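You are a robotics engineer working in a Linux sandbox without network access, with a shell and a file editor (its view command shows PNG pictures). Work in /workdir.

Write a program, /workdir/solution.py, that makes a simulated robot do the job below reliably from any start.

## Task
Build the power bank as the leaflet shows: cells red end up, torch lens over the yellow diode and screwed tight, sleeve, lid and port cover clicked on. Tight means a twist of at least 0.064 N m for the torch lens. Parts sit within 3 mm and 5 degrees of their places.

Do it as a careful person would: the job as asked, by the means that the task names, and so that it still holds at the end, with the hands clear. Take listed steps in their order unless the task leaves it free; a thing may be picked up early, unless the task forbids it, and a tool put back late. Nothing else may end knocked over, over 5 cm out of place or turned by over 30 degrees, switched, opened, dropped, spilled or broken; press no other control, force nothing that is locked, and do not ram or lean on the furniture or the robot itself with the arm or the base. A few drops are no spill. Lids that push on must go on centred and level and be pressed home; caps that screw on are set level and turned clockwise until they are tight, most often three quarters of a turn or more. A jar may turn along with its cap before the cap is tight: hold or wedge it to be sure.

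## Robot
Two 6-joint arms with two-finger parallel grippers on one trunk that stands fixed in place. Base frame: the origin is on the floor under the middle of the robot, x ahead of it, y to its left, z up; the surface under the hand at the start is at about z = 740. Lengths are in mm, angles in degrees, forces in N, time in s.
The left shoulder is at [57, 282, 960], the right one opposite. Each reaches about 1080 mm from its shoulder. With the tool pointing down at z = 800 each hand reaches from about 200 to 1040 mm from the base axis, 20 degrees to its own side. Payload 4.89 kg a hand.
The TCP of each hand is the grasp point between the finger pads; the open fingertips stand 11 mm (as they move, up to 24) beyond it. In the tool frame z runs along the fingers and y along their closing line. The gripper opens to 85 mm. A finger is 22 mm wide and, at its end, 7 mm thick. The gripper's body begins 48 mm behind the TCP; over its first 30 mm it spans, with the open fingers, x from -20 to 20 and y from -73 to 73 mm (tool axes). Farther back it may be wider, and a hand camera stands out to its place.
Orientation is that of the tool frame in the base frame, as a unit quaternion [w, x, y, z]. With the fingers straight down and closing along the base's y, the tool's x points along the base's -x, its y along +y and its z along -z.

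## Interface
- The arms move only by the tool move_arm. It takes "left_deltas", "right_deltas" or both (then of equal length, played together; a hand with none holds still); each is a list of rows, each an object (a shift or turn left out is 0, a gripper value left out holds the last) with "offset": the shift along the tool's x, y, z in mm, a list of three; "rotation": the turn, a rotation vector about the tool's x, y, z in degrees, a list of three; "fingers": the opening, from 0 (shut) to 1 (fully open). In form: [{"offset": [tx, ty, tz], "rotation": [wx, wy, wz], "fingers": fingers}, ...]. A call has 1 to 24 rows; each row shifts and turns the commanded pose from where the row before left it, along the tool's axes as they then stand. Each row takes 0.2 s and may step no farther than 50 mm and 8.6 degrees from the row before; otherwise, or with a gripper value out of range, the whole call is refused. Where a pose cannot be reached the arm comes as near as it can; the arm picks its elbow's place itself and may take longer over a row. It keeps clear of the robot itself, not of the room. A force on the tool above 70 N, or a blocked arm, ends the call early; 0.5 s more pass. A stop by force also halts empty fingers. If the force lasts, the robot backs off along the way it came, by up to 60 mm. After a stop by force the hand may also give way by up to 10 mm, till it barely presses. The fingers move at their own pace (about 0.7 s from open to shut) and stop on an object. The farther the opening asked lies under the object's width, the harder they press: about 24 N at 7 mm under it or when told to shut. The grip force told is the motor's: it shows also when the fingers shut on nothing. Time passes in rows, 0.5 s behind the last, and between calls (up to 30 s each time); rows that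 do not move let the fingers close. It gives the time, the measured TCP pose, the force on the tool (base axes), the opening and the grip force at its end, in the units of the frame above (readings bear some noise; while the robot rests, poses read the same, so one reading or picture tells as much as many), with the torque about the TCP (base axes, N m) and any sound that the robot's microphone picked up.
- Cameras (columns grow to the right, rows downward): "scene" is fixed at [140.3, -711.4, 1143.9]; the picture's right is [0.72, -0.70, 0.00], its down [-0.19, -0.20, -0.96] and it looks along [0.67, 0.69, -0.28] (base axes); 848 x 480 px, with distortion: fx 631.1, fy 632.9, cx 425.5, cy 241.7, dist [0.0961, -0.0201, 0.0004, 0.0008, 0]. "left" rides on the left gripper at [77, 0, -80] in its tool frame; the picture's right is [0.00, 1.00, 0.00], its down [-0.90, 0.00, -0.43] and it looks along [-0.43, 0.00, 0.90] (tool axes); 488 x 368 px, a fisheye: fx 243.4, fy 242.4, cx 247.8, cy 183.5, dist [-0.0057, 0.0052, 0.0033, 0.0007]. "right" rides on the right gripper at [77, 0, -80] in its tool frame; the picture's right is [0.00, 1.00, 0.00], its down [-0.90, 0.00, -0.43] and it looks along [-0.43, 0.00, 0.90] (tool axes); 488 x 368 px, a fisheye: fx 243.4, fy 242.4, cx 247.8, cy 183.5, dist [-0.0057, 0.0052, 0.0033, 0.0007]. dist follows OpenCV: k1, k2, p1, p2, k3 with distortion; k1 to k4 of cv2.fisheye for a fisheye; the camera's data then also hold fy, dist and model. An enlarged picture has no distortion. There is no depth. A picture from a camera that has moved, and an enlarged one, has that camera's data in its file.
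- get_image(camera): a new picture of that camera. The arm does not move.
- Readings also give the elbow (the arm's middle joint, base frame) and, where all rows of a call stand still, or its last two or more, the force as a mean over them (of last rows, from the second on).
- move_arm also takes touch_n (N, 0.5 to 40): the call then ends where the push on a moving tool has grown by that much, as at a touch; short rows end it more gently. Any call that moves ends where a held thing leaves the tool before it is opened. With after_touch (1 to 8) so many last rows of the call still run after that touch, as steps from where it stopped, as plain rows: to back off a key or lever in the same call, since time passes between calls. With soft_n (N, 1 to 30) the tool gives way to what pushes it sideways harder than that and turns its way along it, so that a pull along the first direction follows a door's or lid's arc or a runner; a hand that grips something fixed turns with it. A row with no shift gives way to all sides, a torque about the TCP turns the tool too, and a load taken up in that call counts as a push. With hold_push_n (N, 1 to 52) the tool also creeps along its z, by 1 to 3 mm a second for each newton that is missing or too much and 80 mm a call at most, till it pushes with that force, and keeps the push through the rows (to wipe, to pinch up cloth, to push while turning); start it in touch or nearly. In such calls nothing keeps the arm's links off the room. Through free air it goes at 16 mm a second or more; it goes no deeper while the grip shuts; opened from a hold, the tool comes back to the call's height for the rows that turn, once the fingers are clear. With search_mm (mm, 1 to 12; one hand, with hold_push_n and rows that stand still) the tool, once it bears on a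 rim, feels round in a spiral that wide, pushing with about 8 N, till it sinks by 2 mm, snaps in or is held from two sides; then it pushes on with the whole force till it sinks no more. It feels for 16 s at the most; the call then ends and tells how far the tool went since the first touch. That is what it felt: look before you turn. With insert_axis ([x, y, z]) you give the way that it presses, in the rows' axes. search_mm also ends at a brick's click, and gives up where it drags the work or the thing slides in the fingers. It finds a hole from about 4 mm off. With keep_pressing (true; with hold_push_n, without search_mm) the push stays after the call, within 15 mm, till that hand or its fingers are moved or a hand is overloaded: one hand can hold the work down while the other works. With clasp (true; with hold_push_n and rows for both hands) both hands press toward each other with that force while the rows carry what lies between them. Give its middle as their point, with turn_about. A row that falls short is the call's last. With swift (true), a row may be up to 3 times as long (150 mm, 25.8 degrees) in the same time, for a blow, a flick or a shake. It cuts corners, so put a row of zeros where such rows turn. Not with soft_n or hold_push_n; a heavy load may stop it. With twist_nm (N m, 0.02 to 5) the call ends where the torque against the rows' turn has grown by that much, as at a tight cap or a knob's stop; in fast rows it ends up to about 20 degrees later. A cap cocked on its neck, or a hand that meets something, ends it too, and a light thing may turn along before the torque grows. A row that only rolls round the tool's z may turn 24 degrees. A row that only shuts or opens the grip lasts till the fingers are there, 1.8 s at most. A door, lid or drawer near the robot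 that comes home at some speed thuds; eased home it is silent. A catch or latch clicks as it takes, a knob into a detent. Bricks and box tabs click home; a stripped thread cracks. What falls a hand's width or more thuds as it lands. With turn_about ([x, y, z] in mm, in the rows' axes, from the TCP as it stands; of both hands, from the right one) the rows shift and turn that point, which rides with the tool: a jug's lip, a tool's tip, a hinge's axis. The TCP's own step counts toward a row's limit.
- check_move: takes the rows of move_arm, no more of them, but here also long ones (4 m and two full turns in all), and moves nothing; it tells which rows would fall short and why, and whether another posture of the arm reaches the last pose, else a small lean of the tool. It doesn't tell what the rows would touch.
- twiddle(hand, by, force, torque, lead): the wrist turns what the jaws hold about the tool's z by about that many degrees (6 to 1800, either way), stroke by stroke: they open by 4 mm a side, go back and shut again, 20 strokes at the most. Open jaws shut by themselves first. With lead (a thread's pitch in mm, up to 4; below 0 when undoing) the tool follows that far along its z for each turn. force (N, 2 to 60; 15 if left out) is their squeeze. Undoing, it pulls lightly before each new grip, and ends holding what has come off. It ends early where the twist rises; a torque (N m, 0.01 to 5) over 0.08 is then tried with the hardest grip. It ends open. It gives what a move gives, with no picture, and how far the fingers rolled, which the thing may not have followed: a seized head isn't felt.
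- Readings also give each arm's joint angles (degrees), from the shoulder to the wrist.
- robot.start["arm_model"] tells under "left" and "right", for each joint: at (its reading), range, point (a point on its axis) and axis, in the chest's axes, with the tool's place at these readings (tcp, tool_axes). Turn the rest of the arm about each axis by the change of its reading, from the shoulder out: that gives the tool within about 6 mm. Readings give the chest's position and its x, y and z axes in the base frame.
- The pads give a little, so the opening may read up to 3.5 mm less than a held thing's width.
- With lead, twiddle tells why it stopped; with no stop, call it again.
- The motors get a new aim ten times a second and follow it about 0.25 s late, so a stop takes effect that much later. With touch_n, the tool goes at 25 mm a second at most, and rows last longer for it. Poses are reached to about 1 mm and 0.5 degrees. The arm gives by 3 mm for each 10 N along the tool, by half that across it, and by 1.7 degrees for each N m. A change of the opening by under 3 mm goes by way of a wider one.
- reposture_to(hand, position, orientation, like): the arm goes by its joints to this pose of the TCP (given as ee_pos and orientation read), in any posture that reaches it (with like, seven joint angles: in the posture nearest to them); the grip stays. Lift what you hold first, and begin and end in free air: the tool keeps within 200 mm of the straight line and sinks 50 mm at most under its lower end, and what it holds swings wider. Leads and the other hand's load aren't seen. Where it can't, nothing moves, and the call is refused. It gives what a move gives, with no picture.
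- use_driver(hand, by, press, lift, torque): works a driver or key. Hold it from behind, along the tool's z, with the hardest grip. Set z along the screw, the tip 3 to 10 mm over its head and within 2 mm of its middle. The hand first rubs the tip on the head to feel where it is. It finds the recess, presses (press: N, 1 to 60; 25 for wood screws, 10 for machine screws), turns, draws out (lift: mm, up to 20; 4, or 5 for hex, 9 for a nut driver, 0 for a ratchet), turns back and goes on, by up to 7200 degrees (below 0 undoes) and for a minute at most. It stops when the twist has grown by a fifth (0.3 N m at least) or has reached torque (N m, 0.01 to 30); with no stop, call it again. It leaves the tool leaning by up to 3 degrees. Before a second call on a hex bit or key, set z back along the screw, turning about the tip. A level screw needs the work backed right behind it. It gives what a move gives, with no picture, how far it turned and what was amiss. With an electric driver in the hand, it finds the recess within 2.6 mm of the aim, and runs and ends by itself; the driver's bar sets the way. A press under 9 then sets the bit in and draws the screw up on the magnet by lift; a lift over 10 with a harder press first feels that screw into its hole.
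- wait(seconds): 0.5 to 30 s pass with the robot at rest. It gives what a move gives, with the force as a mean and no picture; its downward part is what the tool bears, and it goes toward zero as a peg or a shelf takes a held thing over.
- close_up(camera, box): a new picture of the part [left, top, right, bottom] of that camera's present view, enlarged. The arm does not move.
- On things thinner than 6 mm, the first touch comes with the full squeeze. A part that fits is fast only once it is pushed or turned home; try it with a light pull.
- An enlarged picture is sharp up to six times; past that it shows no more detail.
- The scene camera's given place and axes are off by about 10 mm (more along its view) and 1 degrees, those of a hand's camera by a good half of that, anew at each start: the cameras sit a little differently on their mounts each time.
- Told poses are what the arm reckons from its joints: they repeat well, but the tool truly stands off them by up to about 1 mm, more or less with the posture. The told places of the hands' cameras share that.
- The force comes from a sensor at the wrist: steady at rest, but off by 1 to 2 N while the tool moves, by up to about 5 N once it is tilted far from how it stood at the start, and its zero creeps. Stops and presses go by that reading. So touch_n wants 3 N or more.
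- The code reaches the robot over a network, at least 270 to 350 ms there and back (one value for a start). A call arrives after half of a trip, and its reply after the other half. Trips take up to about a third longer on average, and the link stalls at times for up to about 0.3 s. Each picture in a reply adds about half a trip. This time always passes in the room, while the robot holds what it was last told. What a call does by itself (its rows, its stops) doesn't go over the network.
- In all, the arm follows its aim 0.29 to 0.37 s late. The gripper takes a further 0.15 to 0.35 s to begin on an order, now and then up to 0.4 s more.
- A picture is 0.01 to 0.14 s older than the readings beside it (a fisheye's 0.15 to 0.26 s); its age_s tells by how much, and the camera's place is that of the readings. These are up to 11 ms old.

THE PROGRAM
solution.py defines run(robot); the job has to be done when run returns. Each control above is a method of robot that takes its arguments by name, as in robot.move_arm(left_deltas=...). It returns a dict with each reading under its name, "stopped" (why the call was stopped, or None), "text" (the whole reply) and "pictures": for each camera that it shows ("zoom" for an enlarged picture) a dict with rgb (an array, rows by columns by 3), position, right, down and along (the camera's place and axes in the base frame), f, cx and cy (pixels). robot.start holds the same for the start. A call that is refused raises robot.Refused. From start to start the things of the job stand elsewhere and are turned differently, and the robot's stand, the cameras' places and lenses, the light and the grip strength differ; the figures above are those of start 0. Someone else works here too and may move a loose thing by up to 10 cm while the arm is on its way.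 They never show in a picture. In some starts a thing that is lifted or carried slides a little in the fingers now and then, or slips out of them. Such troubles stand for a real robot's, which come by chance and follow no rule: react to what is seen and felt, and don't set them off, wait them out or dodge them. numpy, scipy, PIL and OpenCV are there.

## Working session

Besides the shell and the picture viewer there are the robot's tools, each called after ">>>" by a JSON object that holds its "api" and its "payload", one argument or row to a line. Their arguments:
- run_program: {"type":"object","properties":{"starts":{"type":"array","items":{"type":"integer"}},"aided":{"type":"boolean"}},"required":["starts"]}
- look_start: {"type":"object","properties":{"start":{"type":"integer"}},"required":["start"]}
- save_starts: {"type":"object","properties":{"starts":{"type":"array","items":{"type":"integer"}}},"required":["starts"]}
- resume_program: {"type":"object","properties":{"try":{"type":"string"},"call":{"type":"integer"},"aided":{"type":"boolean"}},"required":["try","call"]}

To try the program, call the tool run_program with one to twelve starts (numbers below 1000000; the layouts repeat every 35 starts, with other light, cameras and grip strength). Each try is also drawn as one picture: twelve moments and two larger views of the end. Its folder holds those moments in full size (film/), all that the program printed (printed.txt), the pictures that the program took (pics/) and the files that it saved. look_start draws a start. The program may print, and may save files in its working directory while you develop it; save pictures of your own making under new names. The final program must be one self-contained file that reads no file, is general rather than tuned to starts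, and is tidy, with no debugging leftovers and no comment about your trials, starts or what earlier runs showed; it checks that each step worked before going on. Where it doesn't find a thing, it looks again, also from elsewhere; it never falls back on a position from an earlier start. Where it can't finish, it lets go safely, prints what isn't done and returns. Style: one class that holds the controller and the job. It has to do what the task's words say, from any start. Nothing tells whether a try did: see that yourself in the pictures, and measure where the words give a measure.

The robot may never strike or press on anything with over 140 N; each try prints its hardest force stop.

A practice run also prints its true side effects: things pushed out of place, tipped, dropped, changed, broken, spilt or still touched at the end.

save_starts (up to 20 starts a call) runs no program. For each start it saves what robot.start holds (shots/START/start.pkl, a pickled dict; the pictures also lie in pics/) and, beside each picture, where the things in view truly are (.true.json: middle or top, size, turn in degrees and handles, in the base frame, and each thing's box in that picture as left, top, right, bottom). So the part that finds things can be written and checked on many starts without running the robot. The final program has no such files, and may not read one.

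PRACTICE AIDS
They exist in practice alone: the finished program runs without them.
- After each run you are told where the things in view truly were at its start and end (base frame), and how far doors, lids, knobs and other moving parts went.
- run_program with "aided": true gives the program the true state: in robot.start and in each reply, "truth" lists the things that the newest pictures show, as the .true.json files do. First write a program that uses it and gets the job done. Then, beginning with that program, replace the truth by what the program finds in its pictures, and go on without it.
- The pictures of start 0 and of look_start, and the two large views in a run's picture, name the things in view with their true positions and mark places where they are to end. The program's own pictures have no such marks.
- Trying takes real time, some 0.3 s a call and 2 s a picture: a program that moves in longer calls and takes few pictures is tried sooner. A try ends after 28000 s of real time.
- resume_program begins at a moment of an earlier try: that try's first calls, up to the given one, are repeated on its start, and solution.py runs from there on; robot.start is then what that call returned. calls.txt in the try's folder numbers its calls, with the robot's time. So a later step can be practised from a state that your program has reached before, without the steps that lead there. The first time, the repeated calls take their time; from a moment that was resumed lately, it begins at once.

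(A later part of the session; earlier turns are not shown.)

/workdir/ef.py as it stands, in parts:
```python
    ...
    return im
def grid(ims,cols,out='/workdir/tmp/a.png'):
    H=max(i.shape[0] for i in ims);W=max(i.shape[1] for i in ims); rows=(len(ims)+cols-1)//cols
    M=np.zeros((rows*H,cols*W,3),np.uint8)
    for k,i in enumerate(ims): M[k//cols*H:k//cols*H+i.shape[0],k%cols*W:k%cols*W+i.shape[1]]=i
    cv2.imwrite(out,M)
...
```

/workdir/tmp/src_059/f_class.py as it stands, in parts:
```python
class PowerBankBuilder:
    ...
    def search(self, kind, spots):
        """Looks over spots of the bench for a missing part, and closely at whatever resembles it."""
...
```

>>> {"api": "run_program", "payload": {
  "starts": [200,201,202,203,204,205,206,207,208,209,210,211]
}}

```text
start 200: the program ran to its end; ended at 892 s after 328 calls; force stops 0; side effects: none; picture: runs/059_start200/film.png
truly, at the start (base frame, mm): minus plate middle [760.0, -300.0, 757.0], turned -90.0 degrees; deep cell holder middle [760.0, -440.0, 763.0], turned -90.0 degrees; battery cell middle [745.0, 155.0, 780.0], turned -90.0 degrees; battery cell middle [745.0, 113.0, 780.0], turned -43.0 degrees; battery cell middle [745.0, 71.0, 780.0], turned 4.0 degrees; battery cell middle [745.0, 29.0, 780.0], turned 51.0 degrees; battery cell middle [745.0, -13.0, 780.0], turned 98.0 degrees; battery cell middle [805.0, 155.0, 780.0], turned 145.0 degrees; battery cell middle [805.0, 113.0, 780.0], turned -168.0 degrees; battery cell middle [805.0, 71.0, 780.0], turned -121.0 degrees; battery cell middle [805.0, 29.0, 780.0], turned -74.0 degrees; battery cell middle [862.0, -39.0, 780.0], turned 23.0 degrees; shallow cell holder middle [615.0, -350.0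, 750.0], turned 126.0 degrees; plus plate middle [842.0, -440.0, 757.0], turned -90.0 degrees; circuit board middle [925.0, -300.0, 760.0], turned -90.0 degrees; case sleeve middle [915.0, 140.0, 785.0], turned -90.0 degrees
truly, at the end (base frame, mm): minus plate middle [865.0, -144.0, 753.0], turned -91.0 degrees; deep cell holder middle [865.0, -145.0, 769.0], turned -90.0 degrees; battery cell middle [855.0, -188.0, 786.0], turned -111.0 degrees; battery cell middle [855.0, -145.0, 786.0], turned -70.0 degrees; battery cell middle [855.0, -102.0, 786.0], turned -21.0 degrees; battery cell middle [855.0, -167.0, 786.0], turned 133.0 degrees; battery cell middle [855.0, -124.0, 786.0], turned 161.0 degrees; battery cell middle [876.0, -188.0, 786.0], turned -157.0 degrees; battery cell middle [876.0, -145.0, 786.0], turned -113.0 degrees; shallow cell holder middle [865.0, -145.0, 819.0], turned -90.0 degrees; plus plate middle [866.0, -145.0, 822.0], turned -90.0 degrees; circuit board middle [865.0, -145.0, 826.0], turned -90.0 degrees; case sleeve middle [865.0, -145.0, 795.0], turned -90.0 degrees; top lid middle [865.0, -145.0, 836.0], turned -90.0 degrees; torch lens middle [865.0, -183.0, 847.0], turned 113.0 degrees; port cover middle [865.0, -119.0, 846.0], turned -88.0 degrees
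The power bank is built.

start 201: the program ran to its end; ended at 993 s after 337 calls; force stops 0; side effects: none; picture: runs/059_start201/film.png
truly, at the start (base frame, mm): minus plate middle [760.0, -200.0, 757.0], turned -90.0 degrees; deep cell holder middle [616.0, -215.0, 755.0], turned 116.0 degrees; battery cell middle [745.0, 255.0, 780.0], turned -90.0 degrees; battery cell middle [745.0, 213.0, 780.0], turned -43.0 degrees; battery cell middle [745.0, 171.0, 780.0], turned 4.0 degrees; battery cell middle [745.0, 129.0, 780.0], turned 51.0 degrees; battery cell middle [745.0, 87.0, 780.0], turned 98.0 degrees; battery cell middle [805.0, 255.0, 780.0], turned 145.0 degrees; battery cell middle [805.0, 213.0, 780.0], turned -168.0 degrees; battery cell middle [805.0, 171.0, 780.0], turned -121.0 degrees; battery cell middle [805.0, 129.0, 780.0], turned -74.0 degrees; battery cell middle [805.0, 87.0, 780.0], turned -27.0 degrees; shallow cell holder middle [702.0, -65.0, 757.0], turned 65.0 degrees; plus plate middle [842.0, -340.0, 757.0], turned -90.0 degrees; circuit board middle [925.0, -200.0, 760.0], turned -90.0 degrees; case sleeve middle [915.0, 240.0, 785.0], turned -90.0 degrees
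truly, at the end (base frame, mm): minus plate middle [865.0, -45.0, 753.0], turned -90.0 degrees; deep cell holder middle [865.0, -45.0, 769.0], turned 89.0 degrees; battery cell middle [853.0, -88.0, 786.0], turned -105.0 degrees; battery cell middle [854.0, -45.0, 786.0], turned -27.0 degrees; battery cell middle [854.0, -2.0, 786.0], turned -23.0 degrees; battery cell middle [875.0, -67.0, 786.0], turned 27.0 degrees; battery cell middle [876.0, -24.0, 786.0], turned 89.0 degrees; battery cell middle [853.0, -67.0, 786.0], turned 118.0 degrees; battery cell middle [854.0, -24.0, 786.0], turned -154.0 degrees; battery cell middle [875.0, -89.0, 786.0], turned -156.0 degrees; battery cell middle [875.0, -45.0, 786.0], turned -112.0 degrees; battery cell middle [876.0, -3.0, 786.0], turned -46.0 degrees; shallow cell holder middle [864.0, -45.0, 819.0], turned 89.0 degrees; plus plate middle [865.0, -45.0, 822.0], turned -91.0 degrees; circuit board middle [864.0, -45.0, 826.0], turned -91.0 degrees; case sleeve middle [865.0, -45.0, 795.0], turned -91.0 degrees
Trying again: the sleeve left the fingers.
The power bank is built.

start 202: the program ran to its end; ended at 940 s after 342 calls; force stops 0; side effects: none; picture: runs/059_start202/film.png
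truly, at the start (base frame, mm): minus plate middle [810.0, -300.0, 757.0], turned -90.0 degrees; deep cell holder middle [828.0, -145.0, 763.0], turned 111.0 degrees; battery cell middle [795.0, 155.0, 780.0], turned -90.0 degrees; battery cell middle [795.0, 113.0, 780.0], turned -43.0 degrees; battery cell middle [795.0, 71.0, 780.0], turned 4.0 degrees; battery cell middle [795.0, 29.0, 780.0], turned 51.0 degrees; battery cell middle [795.0, -13.0, 780.0], turned 98.0 degrees; battery cell middle [855.0, 155.0, 780.0], turned 145.0 degrees; battery cell middle [855.0, 113.0, 780.0], turned -168.0 degrees; battery cell middle [855.0, 71.0, 780.0], turned -121.0 degrees; battery cell middle [855.0, 29.0, 780.0], turned -74.0 degrees; battery cell middle [855.0, -13.0, 780.0], turned -27.0 degrees; shallow cell holder middle [695.0, -40.0, 750.0], turned 53.0 degrees; plus plate middle [892.0, -440.0, 757.0], turned -90.0 degrees; circuit board middle [975.0, -300.0, 760.0], turned -90.0 degrees; case sleeve middle [965.0, 140.0, 785.0], turned -90.0 degrees
truly, at the end (base frame, mm): minus plate middle [915.0, -145.0, 753.0], turned -89.0 degrees; deep cell holder middle [915.0, -145.0, 769.0], turned 90.0 degrees; battery cell middle [904.0, -188.0, 786.0], turned -110.0 degrees; battery cell middle [904.0, -145.0, 786.0], turned -71.0 degrees; battery cell middle [904.0, -102.0, 786.0], turned -22.0 degrees; battery cell middle [925.0, -167.0, 786.0], turned 30.0 degrees; battery cell middle [925.0, -124.0, 786.0], turned 74.0 degrees; battery cell middle [904.0, -166.0, 786.0], turned 132.0 degrees; battery cell middle [904.0, -124.0, 786.0], turned 161.0 degrees; battery cell middle [925.0, -188.0, 786.0], turned -158.0 degrees; battery cell middle [925.0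, -145.0, 786.0], turned -112.0 degrees; battery cell middle [926.0, -102.0, 786.0], turned -61.0 degrees; shallow cell holder middle [915.0, -145.0, 819.0], turned 90.0 degrees; plus plate middle [915.0, -145.0, 822.0], turned -90.0 degrees; case sleeve middle [915.0, -145.0, 795.0], turned -90.0 degrees; top lid middle [915.0, -145.0, 836.0], turned -90.0 degrees
The power bank is built.

start 203: the program ran to its end; ended at 986 s after 344 calls; force stops 0; side effects: none; picture: runs/059_start203/film.png
truly, at the start (base frame, mm): minus plate middle [760.0, -100.0, 757.0], turned -90.0 degrees; deep cell holder middle [657.0, -76.0, 759.0], turned 45.0 degrees; battery cell middle [745.0, 355.0, 780.0], turned -90.0 degrees; battery cell middle [745.0, 313.0, 780.0], turned -43.0 degrees; battery cell middle [745.0, 271.0, 780.0], turned 4.0 degrees; battery cell middle [745.0, 229.0, 780.0], turned 51.0 degrees; battery cell middle [745.0, 187.0, 780.0], turned 98.0 degrees; battery cell middle [805.0, 355.0, 780.0], turned 145.0 degrees; battery cell middle [805.0, 313.0, 780.0], turned -168.0 degrees; battery cell middle [805.0, 271.0, 780.0], turned -121.0 degrees; battery cell middle [805.0, 229.0, 780.0], turned -74.0 degrees; battery cell middle [805.0, 187.0, 780.0], turned -27.0 degrees; shallow cell holder middle [637.0, 154.0, 750.0], turned 78.0 degrees; plus plate middle [842.0, -240.0, 757.0], turned -90.0 degrees; circuit board middle [925.0, -100.0, 760.0], turned -90.0 degrees; case sleeve middle [915.0, 340.0, 785.0], turned -90.0 degrees
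truly, at the end (base frame, mm): minus plate middle [865.0, 55.0, 753.0], turned -90.0 degrees; deep cell holder middle [865.0, 55.0, 769.0], turned 90.0 degrees; battery cell middle [855.0, 34.0, 786.0], turned -105.0 degrees; battery cell middle [854.0, 76.0, 786.0], turned -101.0 degrees; battery cell middle [875.0, 12.0, 786.0], turned -52.0 degrees; battery cell middle [854.0, 12.0, 786.0], turned 90.0 degrees; battery cell middle [876.0, 77.0, 786.0], turned 83.0 degrees; battery cell middle [855.0, 55.0, 786.0], turned 131.0 degrees; battery cell middle [854.0, 98.0, 786.0], turned 131.0 degrees; battery cell middle [876.0, 34.0, 786.0], turned -97.0 degrees; battery cell middle [876.0, 55.0, 786.0], turned -84.0 degrees; battery cell middle [876.0, 98.0, 786.0], turned -42.0 degrees; shallow cell holder middle [865.0, 55.0, 819.0], turned 90.0 degrees; plus plate middle [865.0, 56.0, 822.0], turned -90.0 degrees; circuit board middle [865.0, 56.0, 826.0], turned -90.0 degrees; case sleeve middle [865.0, 55.0, 795.0], turned -90.0 degrees
Trying again: the cell was not seen in the fingers.
The power bank is built.

start 204: the program ran to its end; ended at 881 s after 317 calls; force stops 0; side effects: none; picture: runs/059_start204/film.png
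truly, at the start (base frame, mm): minus plate middle [760.0, -200.0, 757.0], turned -90.0 degrees; deep cell holder middle [642.0, -105.0, 755.0], turned 60.0 degrees; battery cell middle [745.0, 255.0, 780.0], turned -90.0 degrees; battery cell middle [745.0, 213.0, 780.0], turned -43.0 degrees; battery cell middle [745.0, 171.0, 780.0], turned 4.0 degrees; battery cell middle [745.0, 129.0, 780.0], turned 51.0 degrees; battery cell middle [745.0, 87.0, 780.0], turned 98.0 degrees; battery cell middle [805.0, 255.0, 780.0], turned 145.0 degrees; battery cell middle [805.0, 213.0, 780.0], turned -168.0 degrees; battery cell middle [805.0, 171.0, 780.0], turned -121.0 degrees; battery cell middle [805.0, 129.0, 780.0], turned -74.0 degrees; battery cell middle [805.0, 87.0, 780.0], turned -27.0 degrees; shallow cell holder middle [693.0, 5.0, 756.0], turned -170.0 degrees; plus plate middle [842.0, -340.0, 757.0], turned -90.0 degrees; circuit board middle [925.0, -200.0, 760.0], turned -90.0 degrees; case sleeve middle [915.0, 240.0, 785.0], turned -90.0 degrees
truly, at the end (base frame, mm): minus plate middle [865.0, -44.0, 753.0], turned -90.0 degrees; deep cell holder middle [864.0, -44.0, 769.0], turned 89.0 degrees; battery cell middle [853.0, -87.0, 786.0], turned -120.0 degrees; battery cell middle [854.0, -44.0, 786.0], turned -25.0 degrees; battery cell middle [854.0, -1.0, 786.0], turned -20.0 degrees; battery cell middle [875.0, -66.0, 786.0], turned 31.0 degrees; battery cell middle [876.0, -23.0, 786.0], turned 90.0 degrees; battery cell middle [854.0, -65.0, 786.0], turned 117.0 degrees; battery cell middle [854.0, -23.0, 786.0], turned -154.0 degrees; battery cell middle [874.0, -88.0, 786.0], turned -157.0 degrees; battery cell middle [875.0, -45.0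, 786.0], turned -113.0 degrees; battery cell middle [876.0, -2.0, 786.0], turned -50.0 degrees; shallow cell holder middle [864.0, -44.0, 819.0], turned -91.0 degrees; plus plate middle [864.0, -44.0, 822.0], turned -91.0 degrees; circuit board middle [864.0, -45.0, 826.0], turned -91.0 degrees; case sleeve middle [865.0, -45.0, 795.0], turned -91.0 degrees
The power bank is built.

start 205: the program ran to its end; ended at 953 s after 363 calls; force stops 0; side effects: none; picture: runs/059_start205/film.png
truly, at the start (base frame, mm): minus plate middle [760.0, -150.0, 757.0], turned -90.0 degrees; deep cell holder middle [651.0, -71.0, 759.0], turned -146.0 degrees; battery cell middle [745.0, 305.0, 780.0], turned -90.0 degrees; battery cell middle [745.0, 263.0, 780.0], turned -43.0 degrees; battery cell middle [745.0, 221.0, 780.0], turned 4.0 degrees; battery cell middle [745.0, 179.0, 780.0], turned 51.0 degrees; battery cell middle [745.0, 137.0, 780.0], turned 98.0 degrees; battery cell middle [805.0, 305.0, 780.0], turned 145.0 degrees; battery cell middle [805.0, 263.0, 780.0], turned -168.0 degrees; battery cell middle [805.0, 221.0, 780.0], turned -121.0 degrees; battery cell middle [805.0, 179.0, 780.0], turned -74.0 degrees; battery cell middle [805.0, 137.0, 780.0], turned -27.0 degrees; shallow cell holder middle [842.0, -150.0, 758.0], turned -90.0 degrees; plus plate middle [842.0, -290.0, 757.0], turned -90.0 degrees; circuit board middle [925.0, -150.0, 760.0], turned -90.0 degrees; case sleeve middle [915.0, 290.0, 785.0], turned -90.0 degrees
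truly, at the end (base frame, mm): minus plate middle [866.0, 4.0, 753.0], turned -90.0 degrees; deep cell holder middle [866.0, 5.0, 769.0], turned -91.0 degrees; battery cell middle [854.0, -38.0, 786.0], turned -105.0 degrees; battery cell middle [855.0, 5.0, 786.0], turned -98.0 degrees; battery cell middle [855.0, 48.0, 786.0], turned 38.0 degrees; battery cell middle [876.0, -17.0, 786.0], turned 73.0 degrees; battery cell middle [877.0, 26.0, 786.0], turned 118.0 degrees; battery cell middle [855.0, -17.0, 786.0], turned 132.0 degrees; battery cell middle [855.0, 26.0, 786.0], turned -141.0 degrees; battery cell middle [876.0, -38.0, 786.0], turned -112.0 degrees; battery cell middle [876.0, 5.0, 786.0], turned -65.0 degrees; battery cell middle [877.0, 48.0, 786.0], turned -18.0 degrees; shallow cell holder middle [866.0, 5.0, 819.0], turned -91.0 degrees; plus plate middle [866.0, 5.0, 822.0], turned -91.0 degrees; circuit board middle [866.0, 5.0, 826.0], turned -91.0 degrees; case sleeve middle [865.0, 5.0, 795.0], turned -91.0 degrees
Trying again: the cell did not go in.
The power bank is built.

start 206: the program ran to its end; ended at 943 s after 337 calls; force stops 0; side effects: none; picture: runs/059_start206/film.png
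truly, at the start (base frame, mm): minus plate middle [810.0, -250.0, 757.0], turned -90.0 degrees; deep cell holder middle [783.0, -117.0, 763.0], turned 64.0 degrees; battery cell middle [795.0, 205.0, 780.0], turned -90.0 degrees; battery cell middle [795.0, 163.0, 780.0], turned -43.0 degrees; battery cell middle [795.0, 121.0, 780.0], turned 4.0 degrees; battery cell middle [795.0, 79.0, 780.0], turned 51.0 degrees; battery cell middle [795.0, 37.0, 780.0], turned 98.0 degrees; battery cell middle [855.0, 205.0, 780.0], turned 145.0 degrees; battery cell middle [855.0, 163.0, 780.0], turned -168.0 degrees; battery cell middle [855.0, 121.0, 780.0], turned -121.0 degrees; battery cell middle [855.0, 79.0, 780.0], turned -74.0 degrees; battery cell middle [855.0, 37.0, 780.0], turned -27.0 degrees; shallow cell holder middle [753.0, -365.0, 758.0], turned 150.0 degrees; plus plate middle [892.0, -390.0, 757.0], turned -90.0 degrees; circuit board middle [975.0, -250.0, 760.0], turned -90.0 degrees; case sleeve middle [965.0, 190.0, 785.0], turned -90.0 degrees
truly, at the end (base frame, mm): minus plate middle [916.0, -94.0, 753.0], turned -90.0 degrees; deep cell holder middle [914.0, -95.0, 769.0], turned 89.0 degrees; battery cell middle [903.0, -138.0, 786.0], turned -114.0 degrees; battery cell middle [904.0, -95.0, 786.0], turned -71.0 degrees; battery cell middle [904.0, -52.0, 786.0], turned -21.0 degrees; battery cell middle [904.0, -117.0, 786.0], turned 133.0 degrees; battery cell middle [904.0, -73.0, 786.0], turned 159.0 degrees; battery cell middle [925.0, -138.0, 786.0], turned -157.0 degrees; battery cell middle [925.0, -95.0, 786.0], turned -113.0 degrees; shallow cell holder middle [914.0, -95.0, 819.0], turned 89.0 degrees; plus plate middle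 [914.0, -95.0, 822.0], turned -91.0 degrees; circuit board middle [915.0, -95.0, 826.0], turned -90.0 degrees; case sleeve middle [915.0, -95.0, 795.0], turned -90.0 degrees; top lid middle [915.0, -95.0, 836.0], turned -90.0 degrees; torch lens middle [915.0, -133.0, 847.0], turned -72.0 degrees; port cover middle [915.0, -69.0, 846.0], turned 90.0 degrees
The power bank is built.

start 207: the program ran to its end; ended at 951 s after 339 calls; force stops 0; side effects: none; picture: runs/059_start207/film.png
truly, at the start (base frame, mm): minus plate middle [760.0, -200.0, 757.0], turned -90.0 degrees; deep cell holder middle [724.0, -330.0, 763.0], turned 13.0 degrees; battery cell middle [745.0, 255.0, 780.0], turned -90.0 degrees; battery cell middle [745.0, 213.0, 780.0], turned -43.0 degrees; battery cell middle [745.0, 171.0, 780.0], turned 4.0 degrees; battery cell middle [745.0, 129.0, 780.0], turned 51.0 degrees; battery cell middle [745.0, 87.0, 780.0], turned 98.0 degrees; battery cell middle [805.0, 255.0, 780.0], turned 145.0 degrees; battery cell middle [805.0, 213.0, 780.0], turned -168.0 degrees; battery cell middle [805.0, 171.0, 780.0], turned -121.0 degrees; battery cell middle [805.0, 129.0, 780.0], turned -74.0 degrees; battery cell middle [837.0, 67.0, 780.0], turned -89.0 degrees; shallow cell holder middle [672.0, -58.0, 754.0], turned 106.0 degrees; plus plate middle [842.0, -340.0, 757.0], turned -90.0 degrees; circuit board middle [925.0, -200.0, 760.0], turned -90.0 degrees; case sleeve middle [915.0, 240.0, 785.0], turned -90.0 degrees
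truly, at the end (base frame, mm): minus plate middle [865.0, -45.0, 753.0], turned -91.0 degrees; deep cell holder middle [865.0, -45.0, 769.0], turned 90.0 degrees; battery cell middle [853.0, -88.0, 786.0], turned -119.0 degrees; battery cell middle [854.0, -45.0, 786.0], turned -25.0 degrees; battery cell middle [854.0, -2.0, 786.0], turned -18.0 degrees; battery cell middle [875.0, -67.0, 786.0], turned 32.0 degrees; battery cell middle [875.0, -24.0, 786.0], turned 91.0 degrees; battery cell middle [853.0, -67.0, 786.0], turned 115.0 degrees; battery cell middle [854.0, -24.0, 786.0], turned -153.0 degrees; battery cell middle [875.0, -88.0, 786.0], turned -157.0 degrees; battery cell middle [875.0, -45.0, 786.0], turned -113.0 degrees; shallow cell holder middle [865.0, -45.0, 819.0], turned 90.0 degrees; plus plate middle [865.0, -45.0, 822.0], turned -90.0 degrees; circuit board middle [864.0, -45.0, 826.0], turned -90.0 degrees; case sleeve middle [865.0, -45.0, 795.0], turned -90.0 degrees; top lid middle [865.0, -45.0, 836.0], turned -90.0 degrees
Trying again: the torch lens was not caught.
The power bank is built.

start 208: the program ran to its end; ended at 1183 s after 402 calls; force stops 0; side effects: none; picture: runs/059_start208/film.png
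truly, at the start (base frame, mm): minus plate middle [760.0, -250.0, 757.0], turned -90.0 degrees; deep cell holder middle [665.0, -141.0, 755.0], turned 73.0 degrees; battery cell middle [745.0, 205.0, 780.0], turned -90.0 degrees; battery cell middle [745.0, 163.0, 780.0], turned -43.0 degrees; battery cell middle [745.0, 121.0, 780.0], turned 4.0 degrees; battery cell middle [745.0, 79.0, 780.0], turned 51.0 degrees; battery cell middle [745.0, 37.0, 780.0], turned 98.0 degrees; battery cell middle [805.0, 205.0, 780.0], turned 145.0 degrees; battery cell middle [805.0, 163.0, 780.0], turned -168.0 degrees; battery cell middle [805.0, 121.0, 780.0], turned -121.0 degrees; battery cell middle [805.0, 79.0, 780.0], turned -74.0 degrees; battery cell middle [805.0, 37.0, 780.0], turned -27.0 degrees; shallow cell holder middle [616.0, -345.0, 750.0], turned 81.0 degrees; plus plate middle [842.0, -390.0, 757.0], turned -90.0 degrees; circuit board middle [925.0, -250.0, 760.0], turned -90.0 degrees; case sleeve middle [915.0, 190.0, 785.0], turned -90.0 degrees
truly, at the end (base frame, mm): minus plate middle [865.0, -95.0, 753.0], turned -90.0 degrees; deep cell holder middle [864.0, -95.0, 769.0], turned 89.0 degrees; battery cell middle [854.0, -138.0, 786.0], turned -38.0 degrees; battery cell middle [854.0, -95.0, 786.0], turned -71.0 degrees; battery cell middle [854.0, -52.0, 786.0], turned -22.0 degrees; battery cell middle [875.0, -117.0, 786.0], turned 30.0 degrees; battery cell middle [876.0, -73.0, 786.0], turned 74.0 degrees; battery cell middle [854.0, -116.0, 786.0], turned 71.0 degrees; battery cell middle [854.0, -74.0, 786.0], turned 161.0 degrees; battery cell middle [875.0, -138.0, 786.0], turned -156.0 degrees; battery cell middle [875.0, -95.0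, 786.0], turned -112.0 degrees; battery cell middle [876.0, -52.0, 786.0], turned -48.0 degrees; shallow cell holder middle [864.0, -95.0, 819.0], turned 90.0 degrees; plus plate middle [865.0, -95.0, 822.0], turned -91.0 degrees; circuit board middle [865.0, -95.0, 826.0], turned -91.0 degrees; case sleeve middle [865.0, -95.0, 795.0], turned -90.0 degrees
Trying again: the cell left the fingers.
Trying again: the cell left the fingers.
The power bank is built.

start 209: the program ran to its end; ended at 946 s after 336 calls; force stops 0; side effects: none; picture: runs/059_start209/film.png
truly, at the start (base frame, mm): minus plate middle [760.0, -200.0, 757.0], turned -90.0 degrees; deep cell holder middle [675.0, -370.0, 760.0], turned 19.0 degrees; battery cell middle [745.0, 255.0, 780.0], turned -90.0 degrees; battery cell middle [745.0, 213.0, 780.0], turned -43.0 degrees; battery cell middle [745.0, 171.0, 780.0], turned 4.0 degrees; battery cell middle [745.0, 129.0, 780.0], turned 51.0 degrees; battery cell middle [745.0, 87.0, 780.0], turned 98.0 degrees; battery cell middle [805.0, 255.0, 780.0], turned 145.0 degrees; battery cell middle [805.0, 213.0, 780.0], turned -168.0 degrees; battery cell middle [805.0, 171.0, 780.0], turned -121.0 degrees; battery cell middle [805.0, 129.0, 780.0], turned -74.0 degrees; battery cell middle [805.0, 87.0, 780.0], turned -27.0 degrees; shallow cell holder middle [647.0, -204.0, 750.0], turned -95.0 degrees; plus plate middle [842.0, -340.0, 757.0], turned -90.0 degrees; circuit board middle [925.0, -200.0, 760.0], turned -90.0 degrees; case sleeve middle [915.0, 240.0, 785.0], turned -90.0 degrees
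truly, at the end (base frame, mm): minus plate middle [864.0, -44.0, 753.0], turned -90.0 degrees; deep cell holder middle [865.0, -46.0, 769.0], turned 90.0 degrees; battery cell middle [853.0, -88.0, 786.0], turned -120.0 degrees; battery cell middle [854.0, -46.0, 786.0], turned -25.0 degrees; battery cell middle [855.0, -3.0, 786.0], turned -21.0 degrees; battery cell middle [875.0, -67.0, 786.0], turned 31.0 degrees; battery cell middle [876.0, -24.0, 786.0], turned 91.0 degrees; battery cell middle [854.0, -67.0, 786.0], turned 118.0 degrees; battery cell middle [854.0, -24.0, 786.0], turned -154.0 degrees; battery cell middle [875.0, -88.0, 786.0], turned -159.0 degrees; battery cell middle [876.0, -45.0, 786.0], turned -113.0 degrees; battery cell middle [876.0, -2.0, 786.0], turned -49.0 degrees; shallow cell holder middle [865.0, -46.0, 819.0], turned -90.0 degrees; plus plate middle [865.0, -46.0, 822.0], turned -90.0 degrees; circuit board middle [865.0, -46.0, 826.0], turned -90.0 degrees; case sleeve middle [865.0, -45.0, 795.0], turned -90.0 degrees
Trying again: the torch lens was not caught.
The power bank is built.

start 210: the program ran to its end; ended at 966 s after 354 calls; force stops 0; side effects: none; picture: runs/059_start210/film.png
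truly, at the start (base frame, mm): minus plate middle [760.0, -200.0, 757.0], turned -90.0 degrees; deep cell holder middle [755.0, -356.0, 763.0], turned -87.0 degrees; battery cell middle [745.0, 255.0, 780.0], turned -90.0 degrees; battery cell middle [745.0, 213.0, 780.0], turned -43.0 degrees; battery cell middle [745.0, 171.0, 780.0], turned 4.0 degrees; battery cell middle [745.0, 129.0, 780.0], turned 51.0 degrees; battery cell middle [745.0, 87.0, 780.0], turned 98.0 degrees; battery cell middle [805.0, 255.0, 780.0], turned 145.0 degrees; battery cell middle [805.0, 213.0, 780.0], turned -168.0 degrees; battery cell middle [805.0, 171.0, 780.0], turned -121.0 degrees; battery cell middle [805.0, 129.0, 780.0], turned -74.0 degrees; battery cell middle [805.0, 87.0, 780.0], turned -27.0 degrees; shallow cell holder middle [634.0, -77.0, 750.0], turned 63.0 degrees; plus plate middle [842.0, -340.0, 757.0], turned -90.0 degrees; circuit board middle [925.0, -200.0, 760.0], turned -90.0 degrees; case sleeve middle [915.0, 240.0, 785.0], turned -90.0 degrees
truly, at the end (base frame, mm): minus plate middle [866.0, -45.0, 753.0], turned -91.0 degrees; deep cell holder middle [865.0, -45.0, 769.0], turned 89.0 degrees; battery cell middle [853.0, -88.0, 786.0], turned -120.0 degrees; battery cell middle [853.0, -45.0, 786.0], turned -27.0 degrees; battery cell middle [854.0, -3.0, 786.0], turned -21.0 degrees; battery cell middle [875.0, -67.0, 786.0], turned 29.0 degrees; battery cell middle [875.0, -24.0, 786.0], turned 88.0 degrees; battery cell middle [853.0, -67.0, 786.0], turned 118.0 degrees; battery cell middle [854.0, -24.0, 786.0], turned -154.0 degrees; battery cell middle [875.0, -89.0, 786.0], turned -155.0 degrees; battery cell middle [875.0, -46.0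, 786.0], turned -111.0 degrees; battery cell middle [876.0, -3.0, 786.0], turned -47.0 degrees; shallow cell holder middle [865.0, -45.0, 819.0], turned 89.0 degrees; plus plate middle [865.0, -45.0, 822.0], turned -91.0 degrees; circuit board middle [864.0, -46.0, 826.0], turned -91.0 degrees; case sleeve middle [865.0, -45.0, 795.0], turned -91.0 degrees
Trying again: the lid is not fast yet.
The power bank is built.

start 211: the program ran to its end; ended at 1060 s after 358 calls; force stops 0; side effects: none; picture: runs/059_start211/film.png
truly, at the start (base frame, mm): minus plate middle [760.0, -200.0, 757.0], turned -90.0 degrees; deep cell holder middle [760.0, -340.0, 763.0], turned -90.0 degrees; battery cell middle [745.0, 255.0, 780.0], turned -90.0 degrees; battery cell middle [745.0, 213.0, 780.0], turned -43.0 degrees; battery cell middle [745.0, 171.0, 780.0], turned 4.0 degrees; battery cell middle [745.0, 129.0, 780.0], turned 51.0 degrees; battery cell middle [745.0, 87.0, 780.0], turned 98.0 degrees; battery cell middle [805.0, 255.0, 780.0], turned 145.0 degrees; battery cell middle [805.0, 213.0, 780.0], turned -168.0 degrees; battery cell middle [805.0, 171.0, 780.0], turned -121.0 degrees; battery cell middle [805.0, 129.0, 780.0], turned -74.0 degrees; battery cell middle [805.0, 87.0, 780.0], turned -27.0 degrees; shallow cell holder middle [652.0, 51.0, 754.0], turned -174.0 degrees; plus plate middle [842.0, -340.0, 757.0], turned -90.0 degrees; circuit board middle [925.0, -200.0, 760.0], turned -90.0 degrees; case sleeve middle [915.0, 240.0, 785.0], turned -90.0 degrees
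truly, at the end (base frame, mm): minus plate middle [865.0, -45.0, 753.0], turned -90.0 degrees; deep cell holder middle [865.0, -46.0, 769.0], turned -90.0 degrees; battery cell middle [853.0, -89.0, 786.0], turned -120.0 degrees; battery cell middle [854.0, -46.0, 786.0], turned -27.0 degrees; battery cell middle [854.0, -3.0, 786.0], turned -22.0 degrees; battery cell middle [875.0, -68.0, 786.0], turned 29.0 degrees; battery cell middle [875.0, -24.0, 786.0], turned 89.0 degrees; battery cell middle [853.0, -67.0, 786.0], turned 115.0 degrees; battery cell middle [854.0, -24.0, 786.0], turned -155.0 degrees; battery cell middle [875.0, -89.0, 786.0], turned -157.0 degrees; battery cell middle [875.0, -46.0, 786.0], turned -113.0 degrees; battery cell middle [875.0, -3.0, 786.0], turned -46.0 degrees; shallow cell holder middle [864.0, -46.0, 819.0], turned -90.0 degrees; plus plate middle [864.0, -46.0, 822.0], turned -90.0 degrees; circuit board middle [864.0, -46.0, 826.0], turned -90.0 degrees; case sleeve middle [865.0, -45.0, 795.0], turned -90.0 degrees
Trying again: the sleeve left the fingers.
Trying again: the lid left the fingers.
The power bank is built.
```

```bash
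cd /workdir; ls runs/059_start210 runs/059_start210/film; ls runs/059_start210/pics | tail -4; python -c "
from PIL import Image; print(Image.open('runs/059_start210/film.png').size)"; tail -n 12 runs/059_start210/calls.txt | cut -c1-250
```

```text
runs/059_start210:
calls.txt
film
film.png
pics
printed.txt
solution.py

runs/059_start210/film:
00_0s.png
01_32s.png
02_77s.png
03_105s.png
04_171s.png
05_218s.png
06_309s.png
07_386s.png
08_478s.png
09_598s.png
10_836s.png
11_966s.png
393_zoom.json
393_zoom.png
400_zoom.json
400_zoom.png
(1280, 1000)
343 937.3 s move_arm
344 943.3 s move_arm
345 946.7 s move_arm
346 947.0 s close_up
347 949.2 s move_arm
348 951.6 s move_arm
349 953.4 s move_arm
350 955.7 s move_arm
351 958.7 s move_arm
352 959.0 s close_up
353 963.8 s move_arm
354 965.9 s move_arm
```

View /workdir/runs/059_start210/film.png

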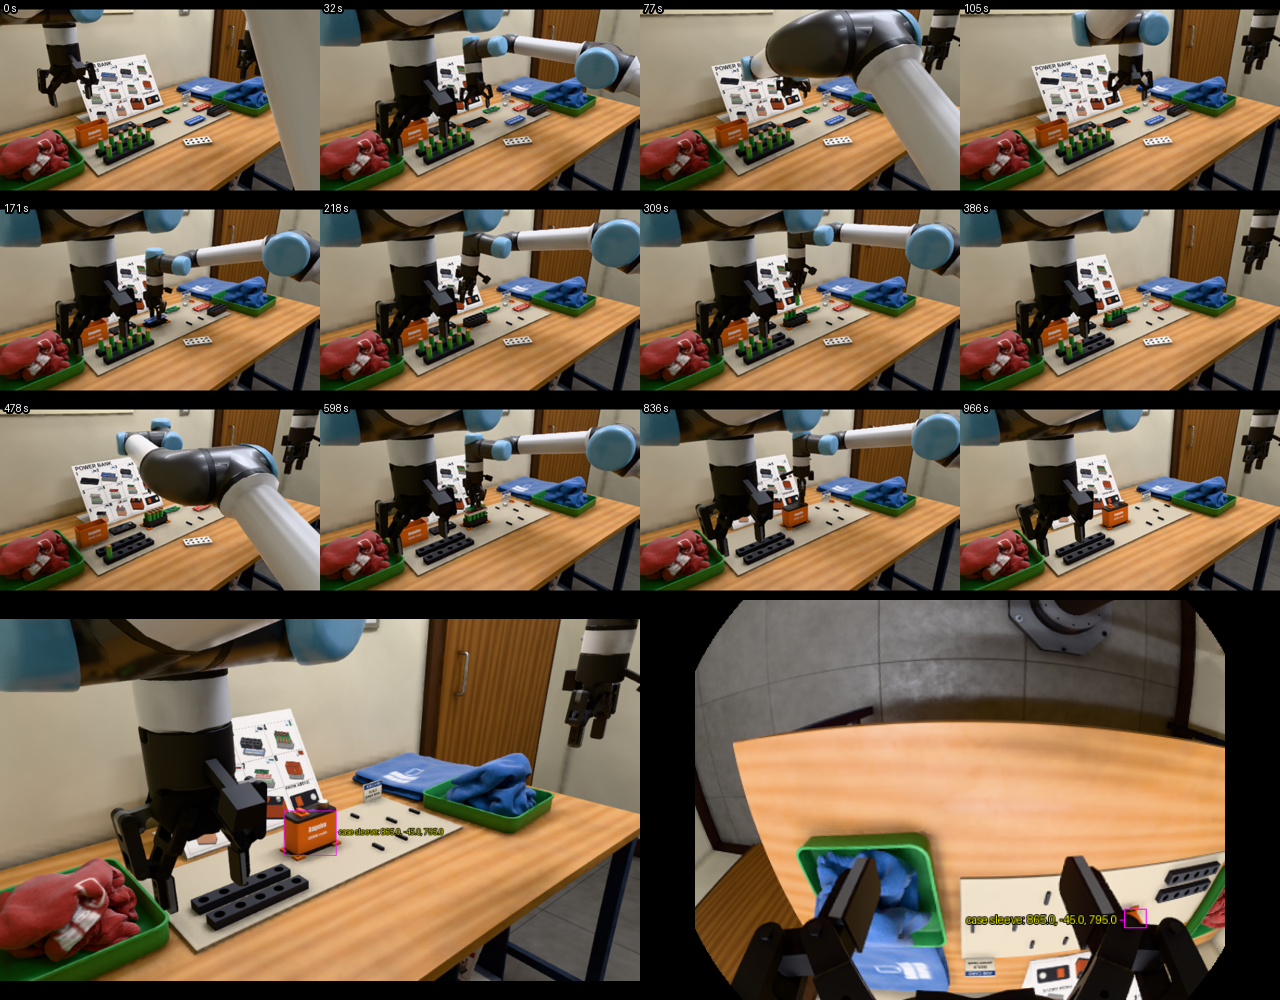

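```bash
cd /workdir; ls; ls runs | tail -30; cmp solution.py dev/core.py && echo same; wc solution.py; ls runs/059_start201 runs/059_start201/film; ls runs/059_start201/pics | tail -8
```

```text
dev
ef.py
lib0.py
m1.py
m2.py
m3.py
m4.py
m5.py
m6.py
mont.py
pics
runs
shots
solution.py
src
start0
tmp
truthlist.py
057_start68
057_start69
057_start70
057_start71
057_start72
057_start73
058_start100
058_start101
058_start102
058_start103
058_start104
058_start105
058_start106
058_start107
058_start108
058_start110
058_start111
058_start112
059_start200
059_start201
059_start202
059_start203
059_start204
059_start205
059_start206
059_start207
059_start208
059_start209
059_start210
059_start211
same
 1630 10542 84723 solution.py
runs/059_start201:
calls.txt
film
film.png
pics
printed.txt
solution.py

runs/059_start201/film:
00_0s.png
01_31s.png
02_77s.png
03_106s.png
04_173s.png
05_217s.png
06_309s.png
07_387s.png
08_480s.png
09_594s.png
10_831s.png
11_993s.png
369_zoom.json
369_zoom.png
372_zoom.json
372_zoom.png
377_zoom.json
377_zoom.png
383_zoom.json
383_zoom.png
```

```bash
cd /workdir; cat > dev/lastzoom.py <<'EOF'
import sys,glob,re,cv2,numpy as np
run=sys.argv[1]; starts=sys.argv[2:]
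ims=[]
for s in starts:
    fs=sorted(glob.glob(f'/workdir/runs/{run}_start{s}/pics/*.png'),key=lambda f:int(re.search(r'/(\d+)_',f).group(1)))
    im=cv2.imread(fs[-1]); h,w=im.shape[:2]; k=440/max(h,w); im=cv2.resize(im,None,fx=k,fy=k,interpolation=cv2.INTER_AREA)
    c=np.zeros((440,440,3),np.uint8); c[:im.shape[0],:im.shape[1]]=im
    cv2.putText(c,s+' '+fs[-1].split('/')[-1],(5,20),0,0.6,(0,255,255),2); ims.append(c)
while len(ims)%4: ims.append(np.zeros_like(ims[0]))
cv2.imwrite('/workdir/tmp/a.png',np.vstack([np.hstack(ims[i:i+4]) for i in range(0,len(ims),4)]))
EOF
python dev/lastzoom.py 059 200 201 202 203 204 205 206 207 208 209 210 211
```

```text
(no output)
```

View /workdir/tmp/a.png

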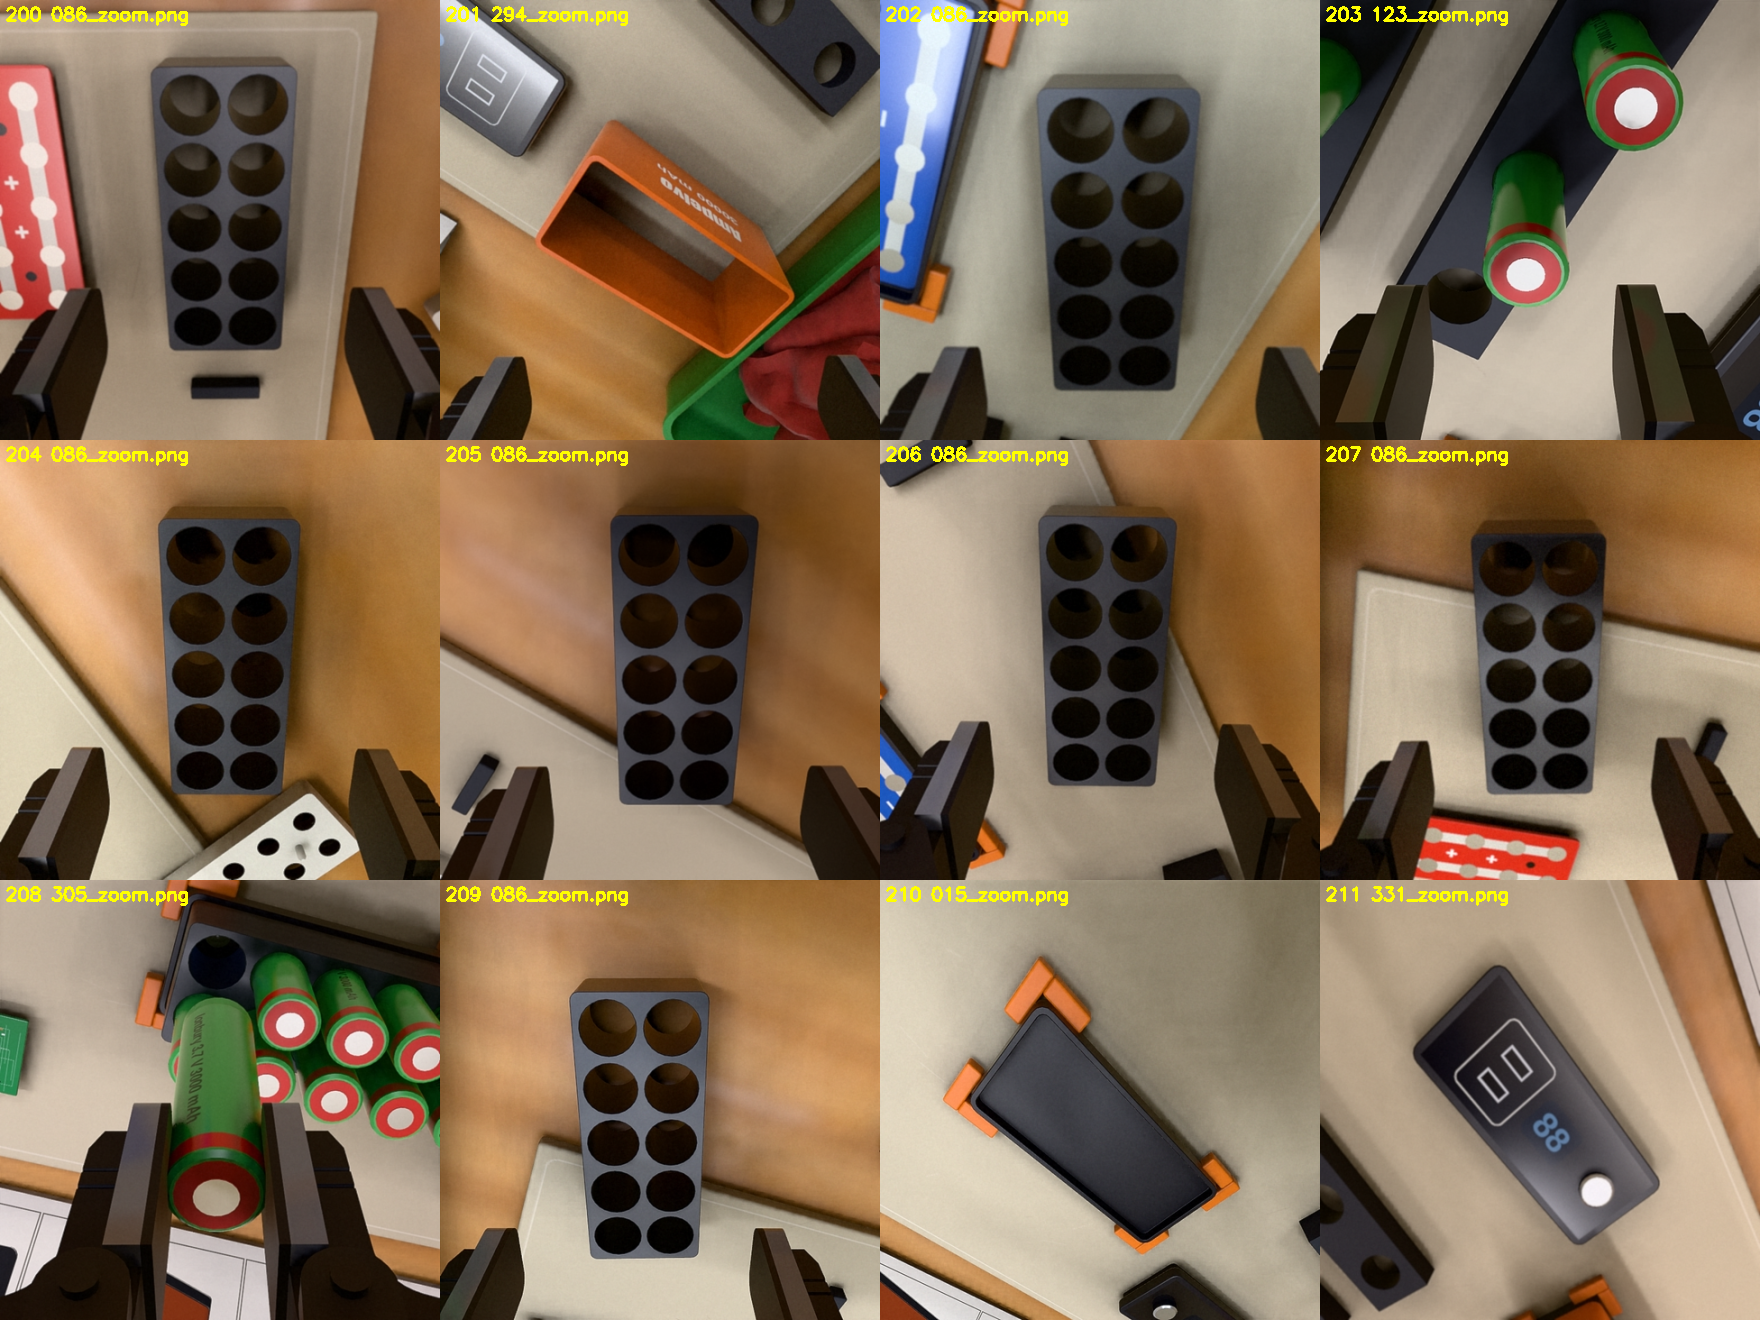

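```bash
cd /workdir; sed -i "s|re.search(r'/(\\\\d+)_',f)|re.search(r'pics/(\\\\d+)_',f)|" dev/lastzoom.py; grep -n "re.search" dev/lastzoom.py; python dev/lastzoom.py 059 200 201 202 203 204 205 206 207 208 209 210 211
```

```text
5:    fs=sorted(glob.glob(f'/workdir/runs/{run}_start{s}/pics/*.png'),key=lambda f:int(re.search(r'pics/(\d+)_',f).group(1)))
```

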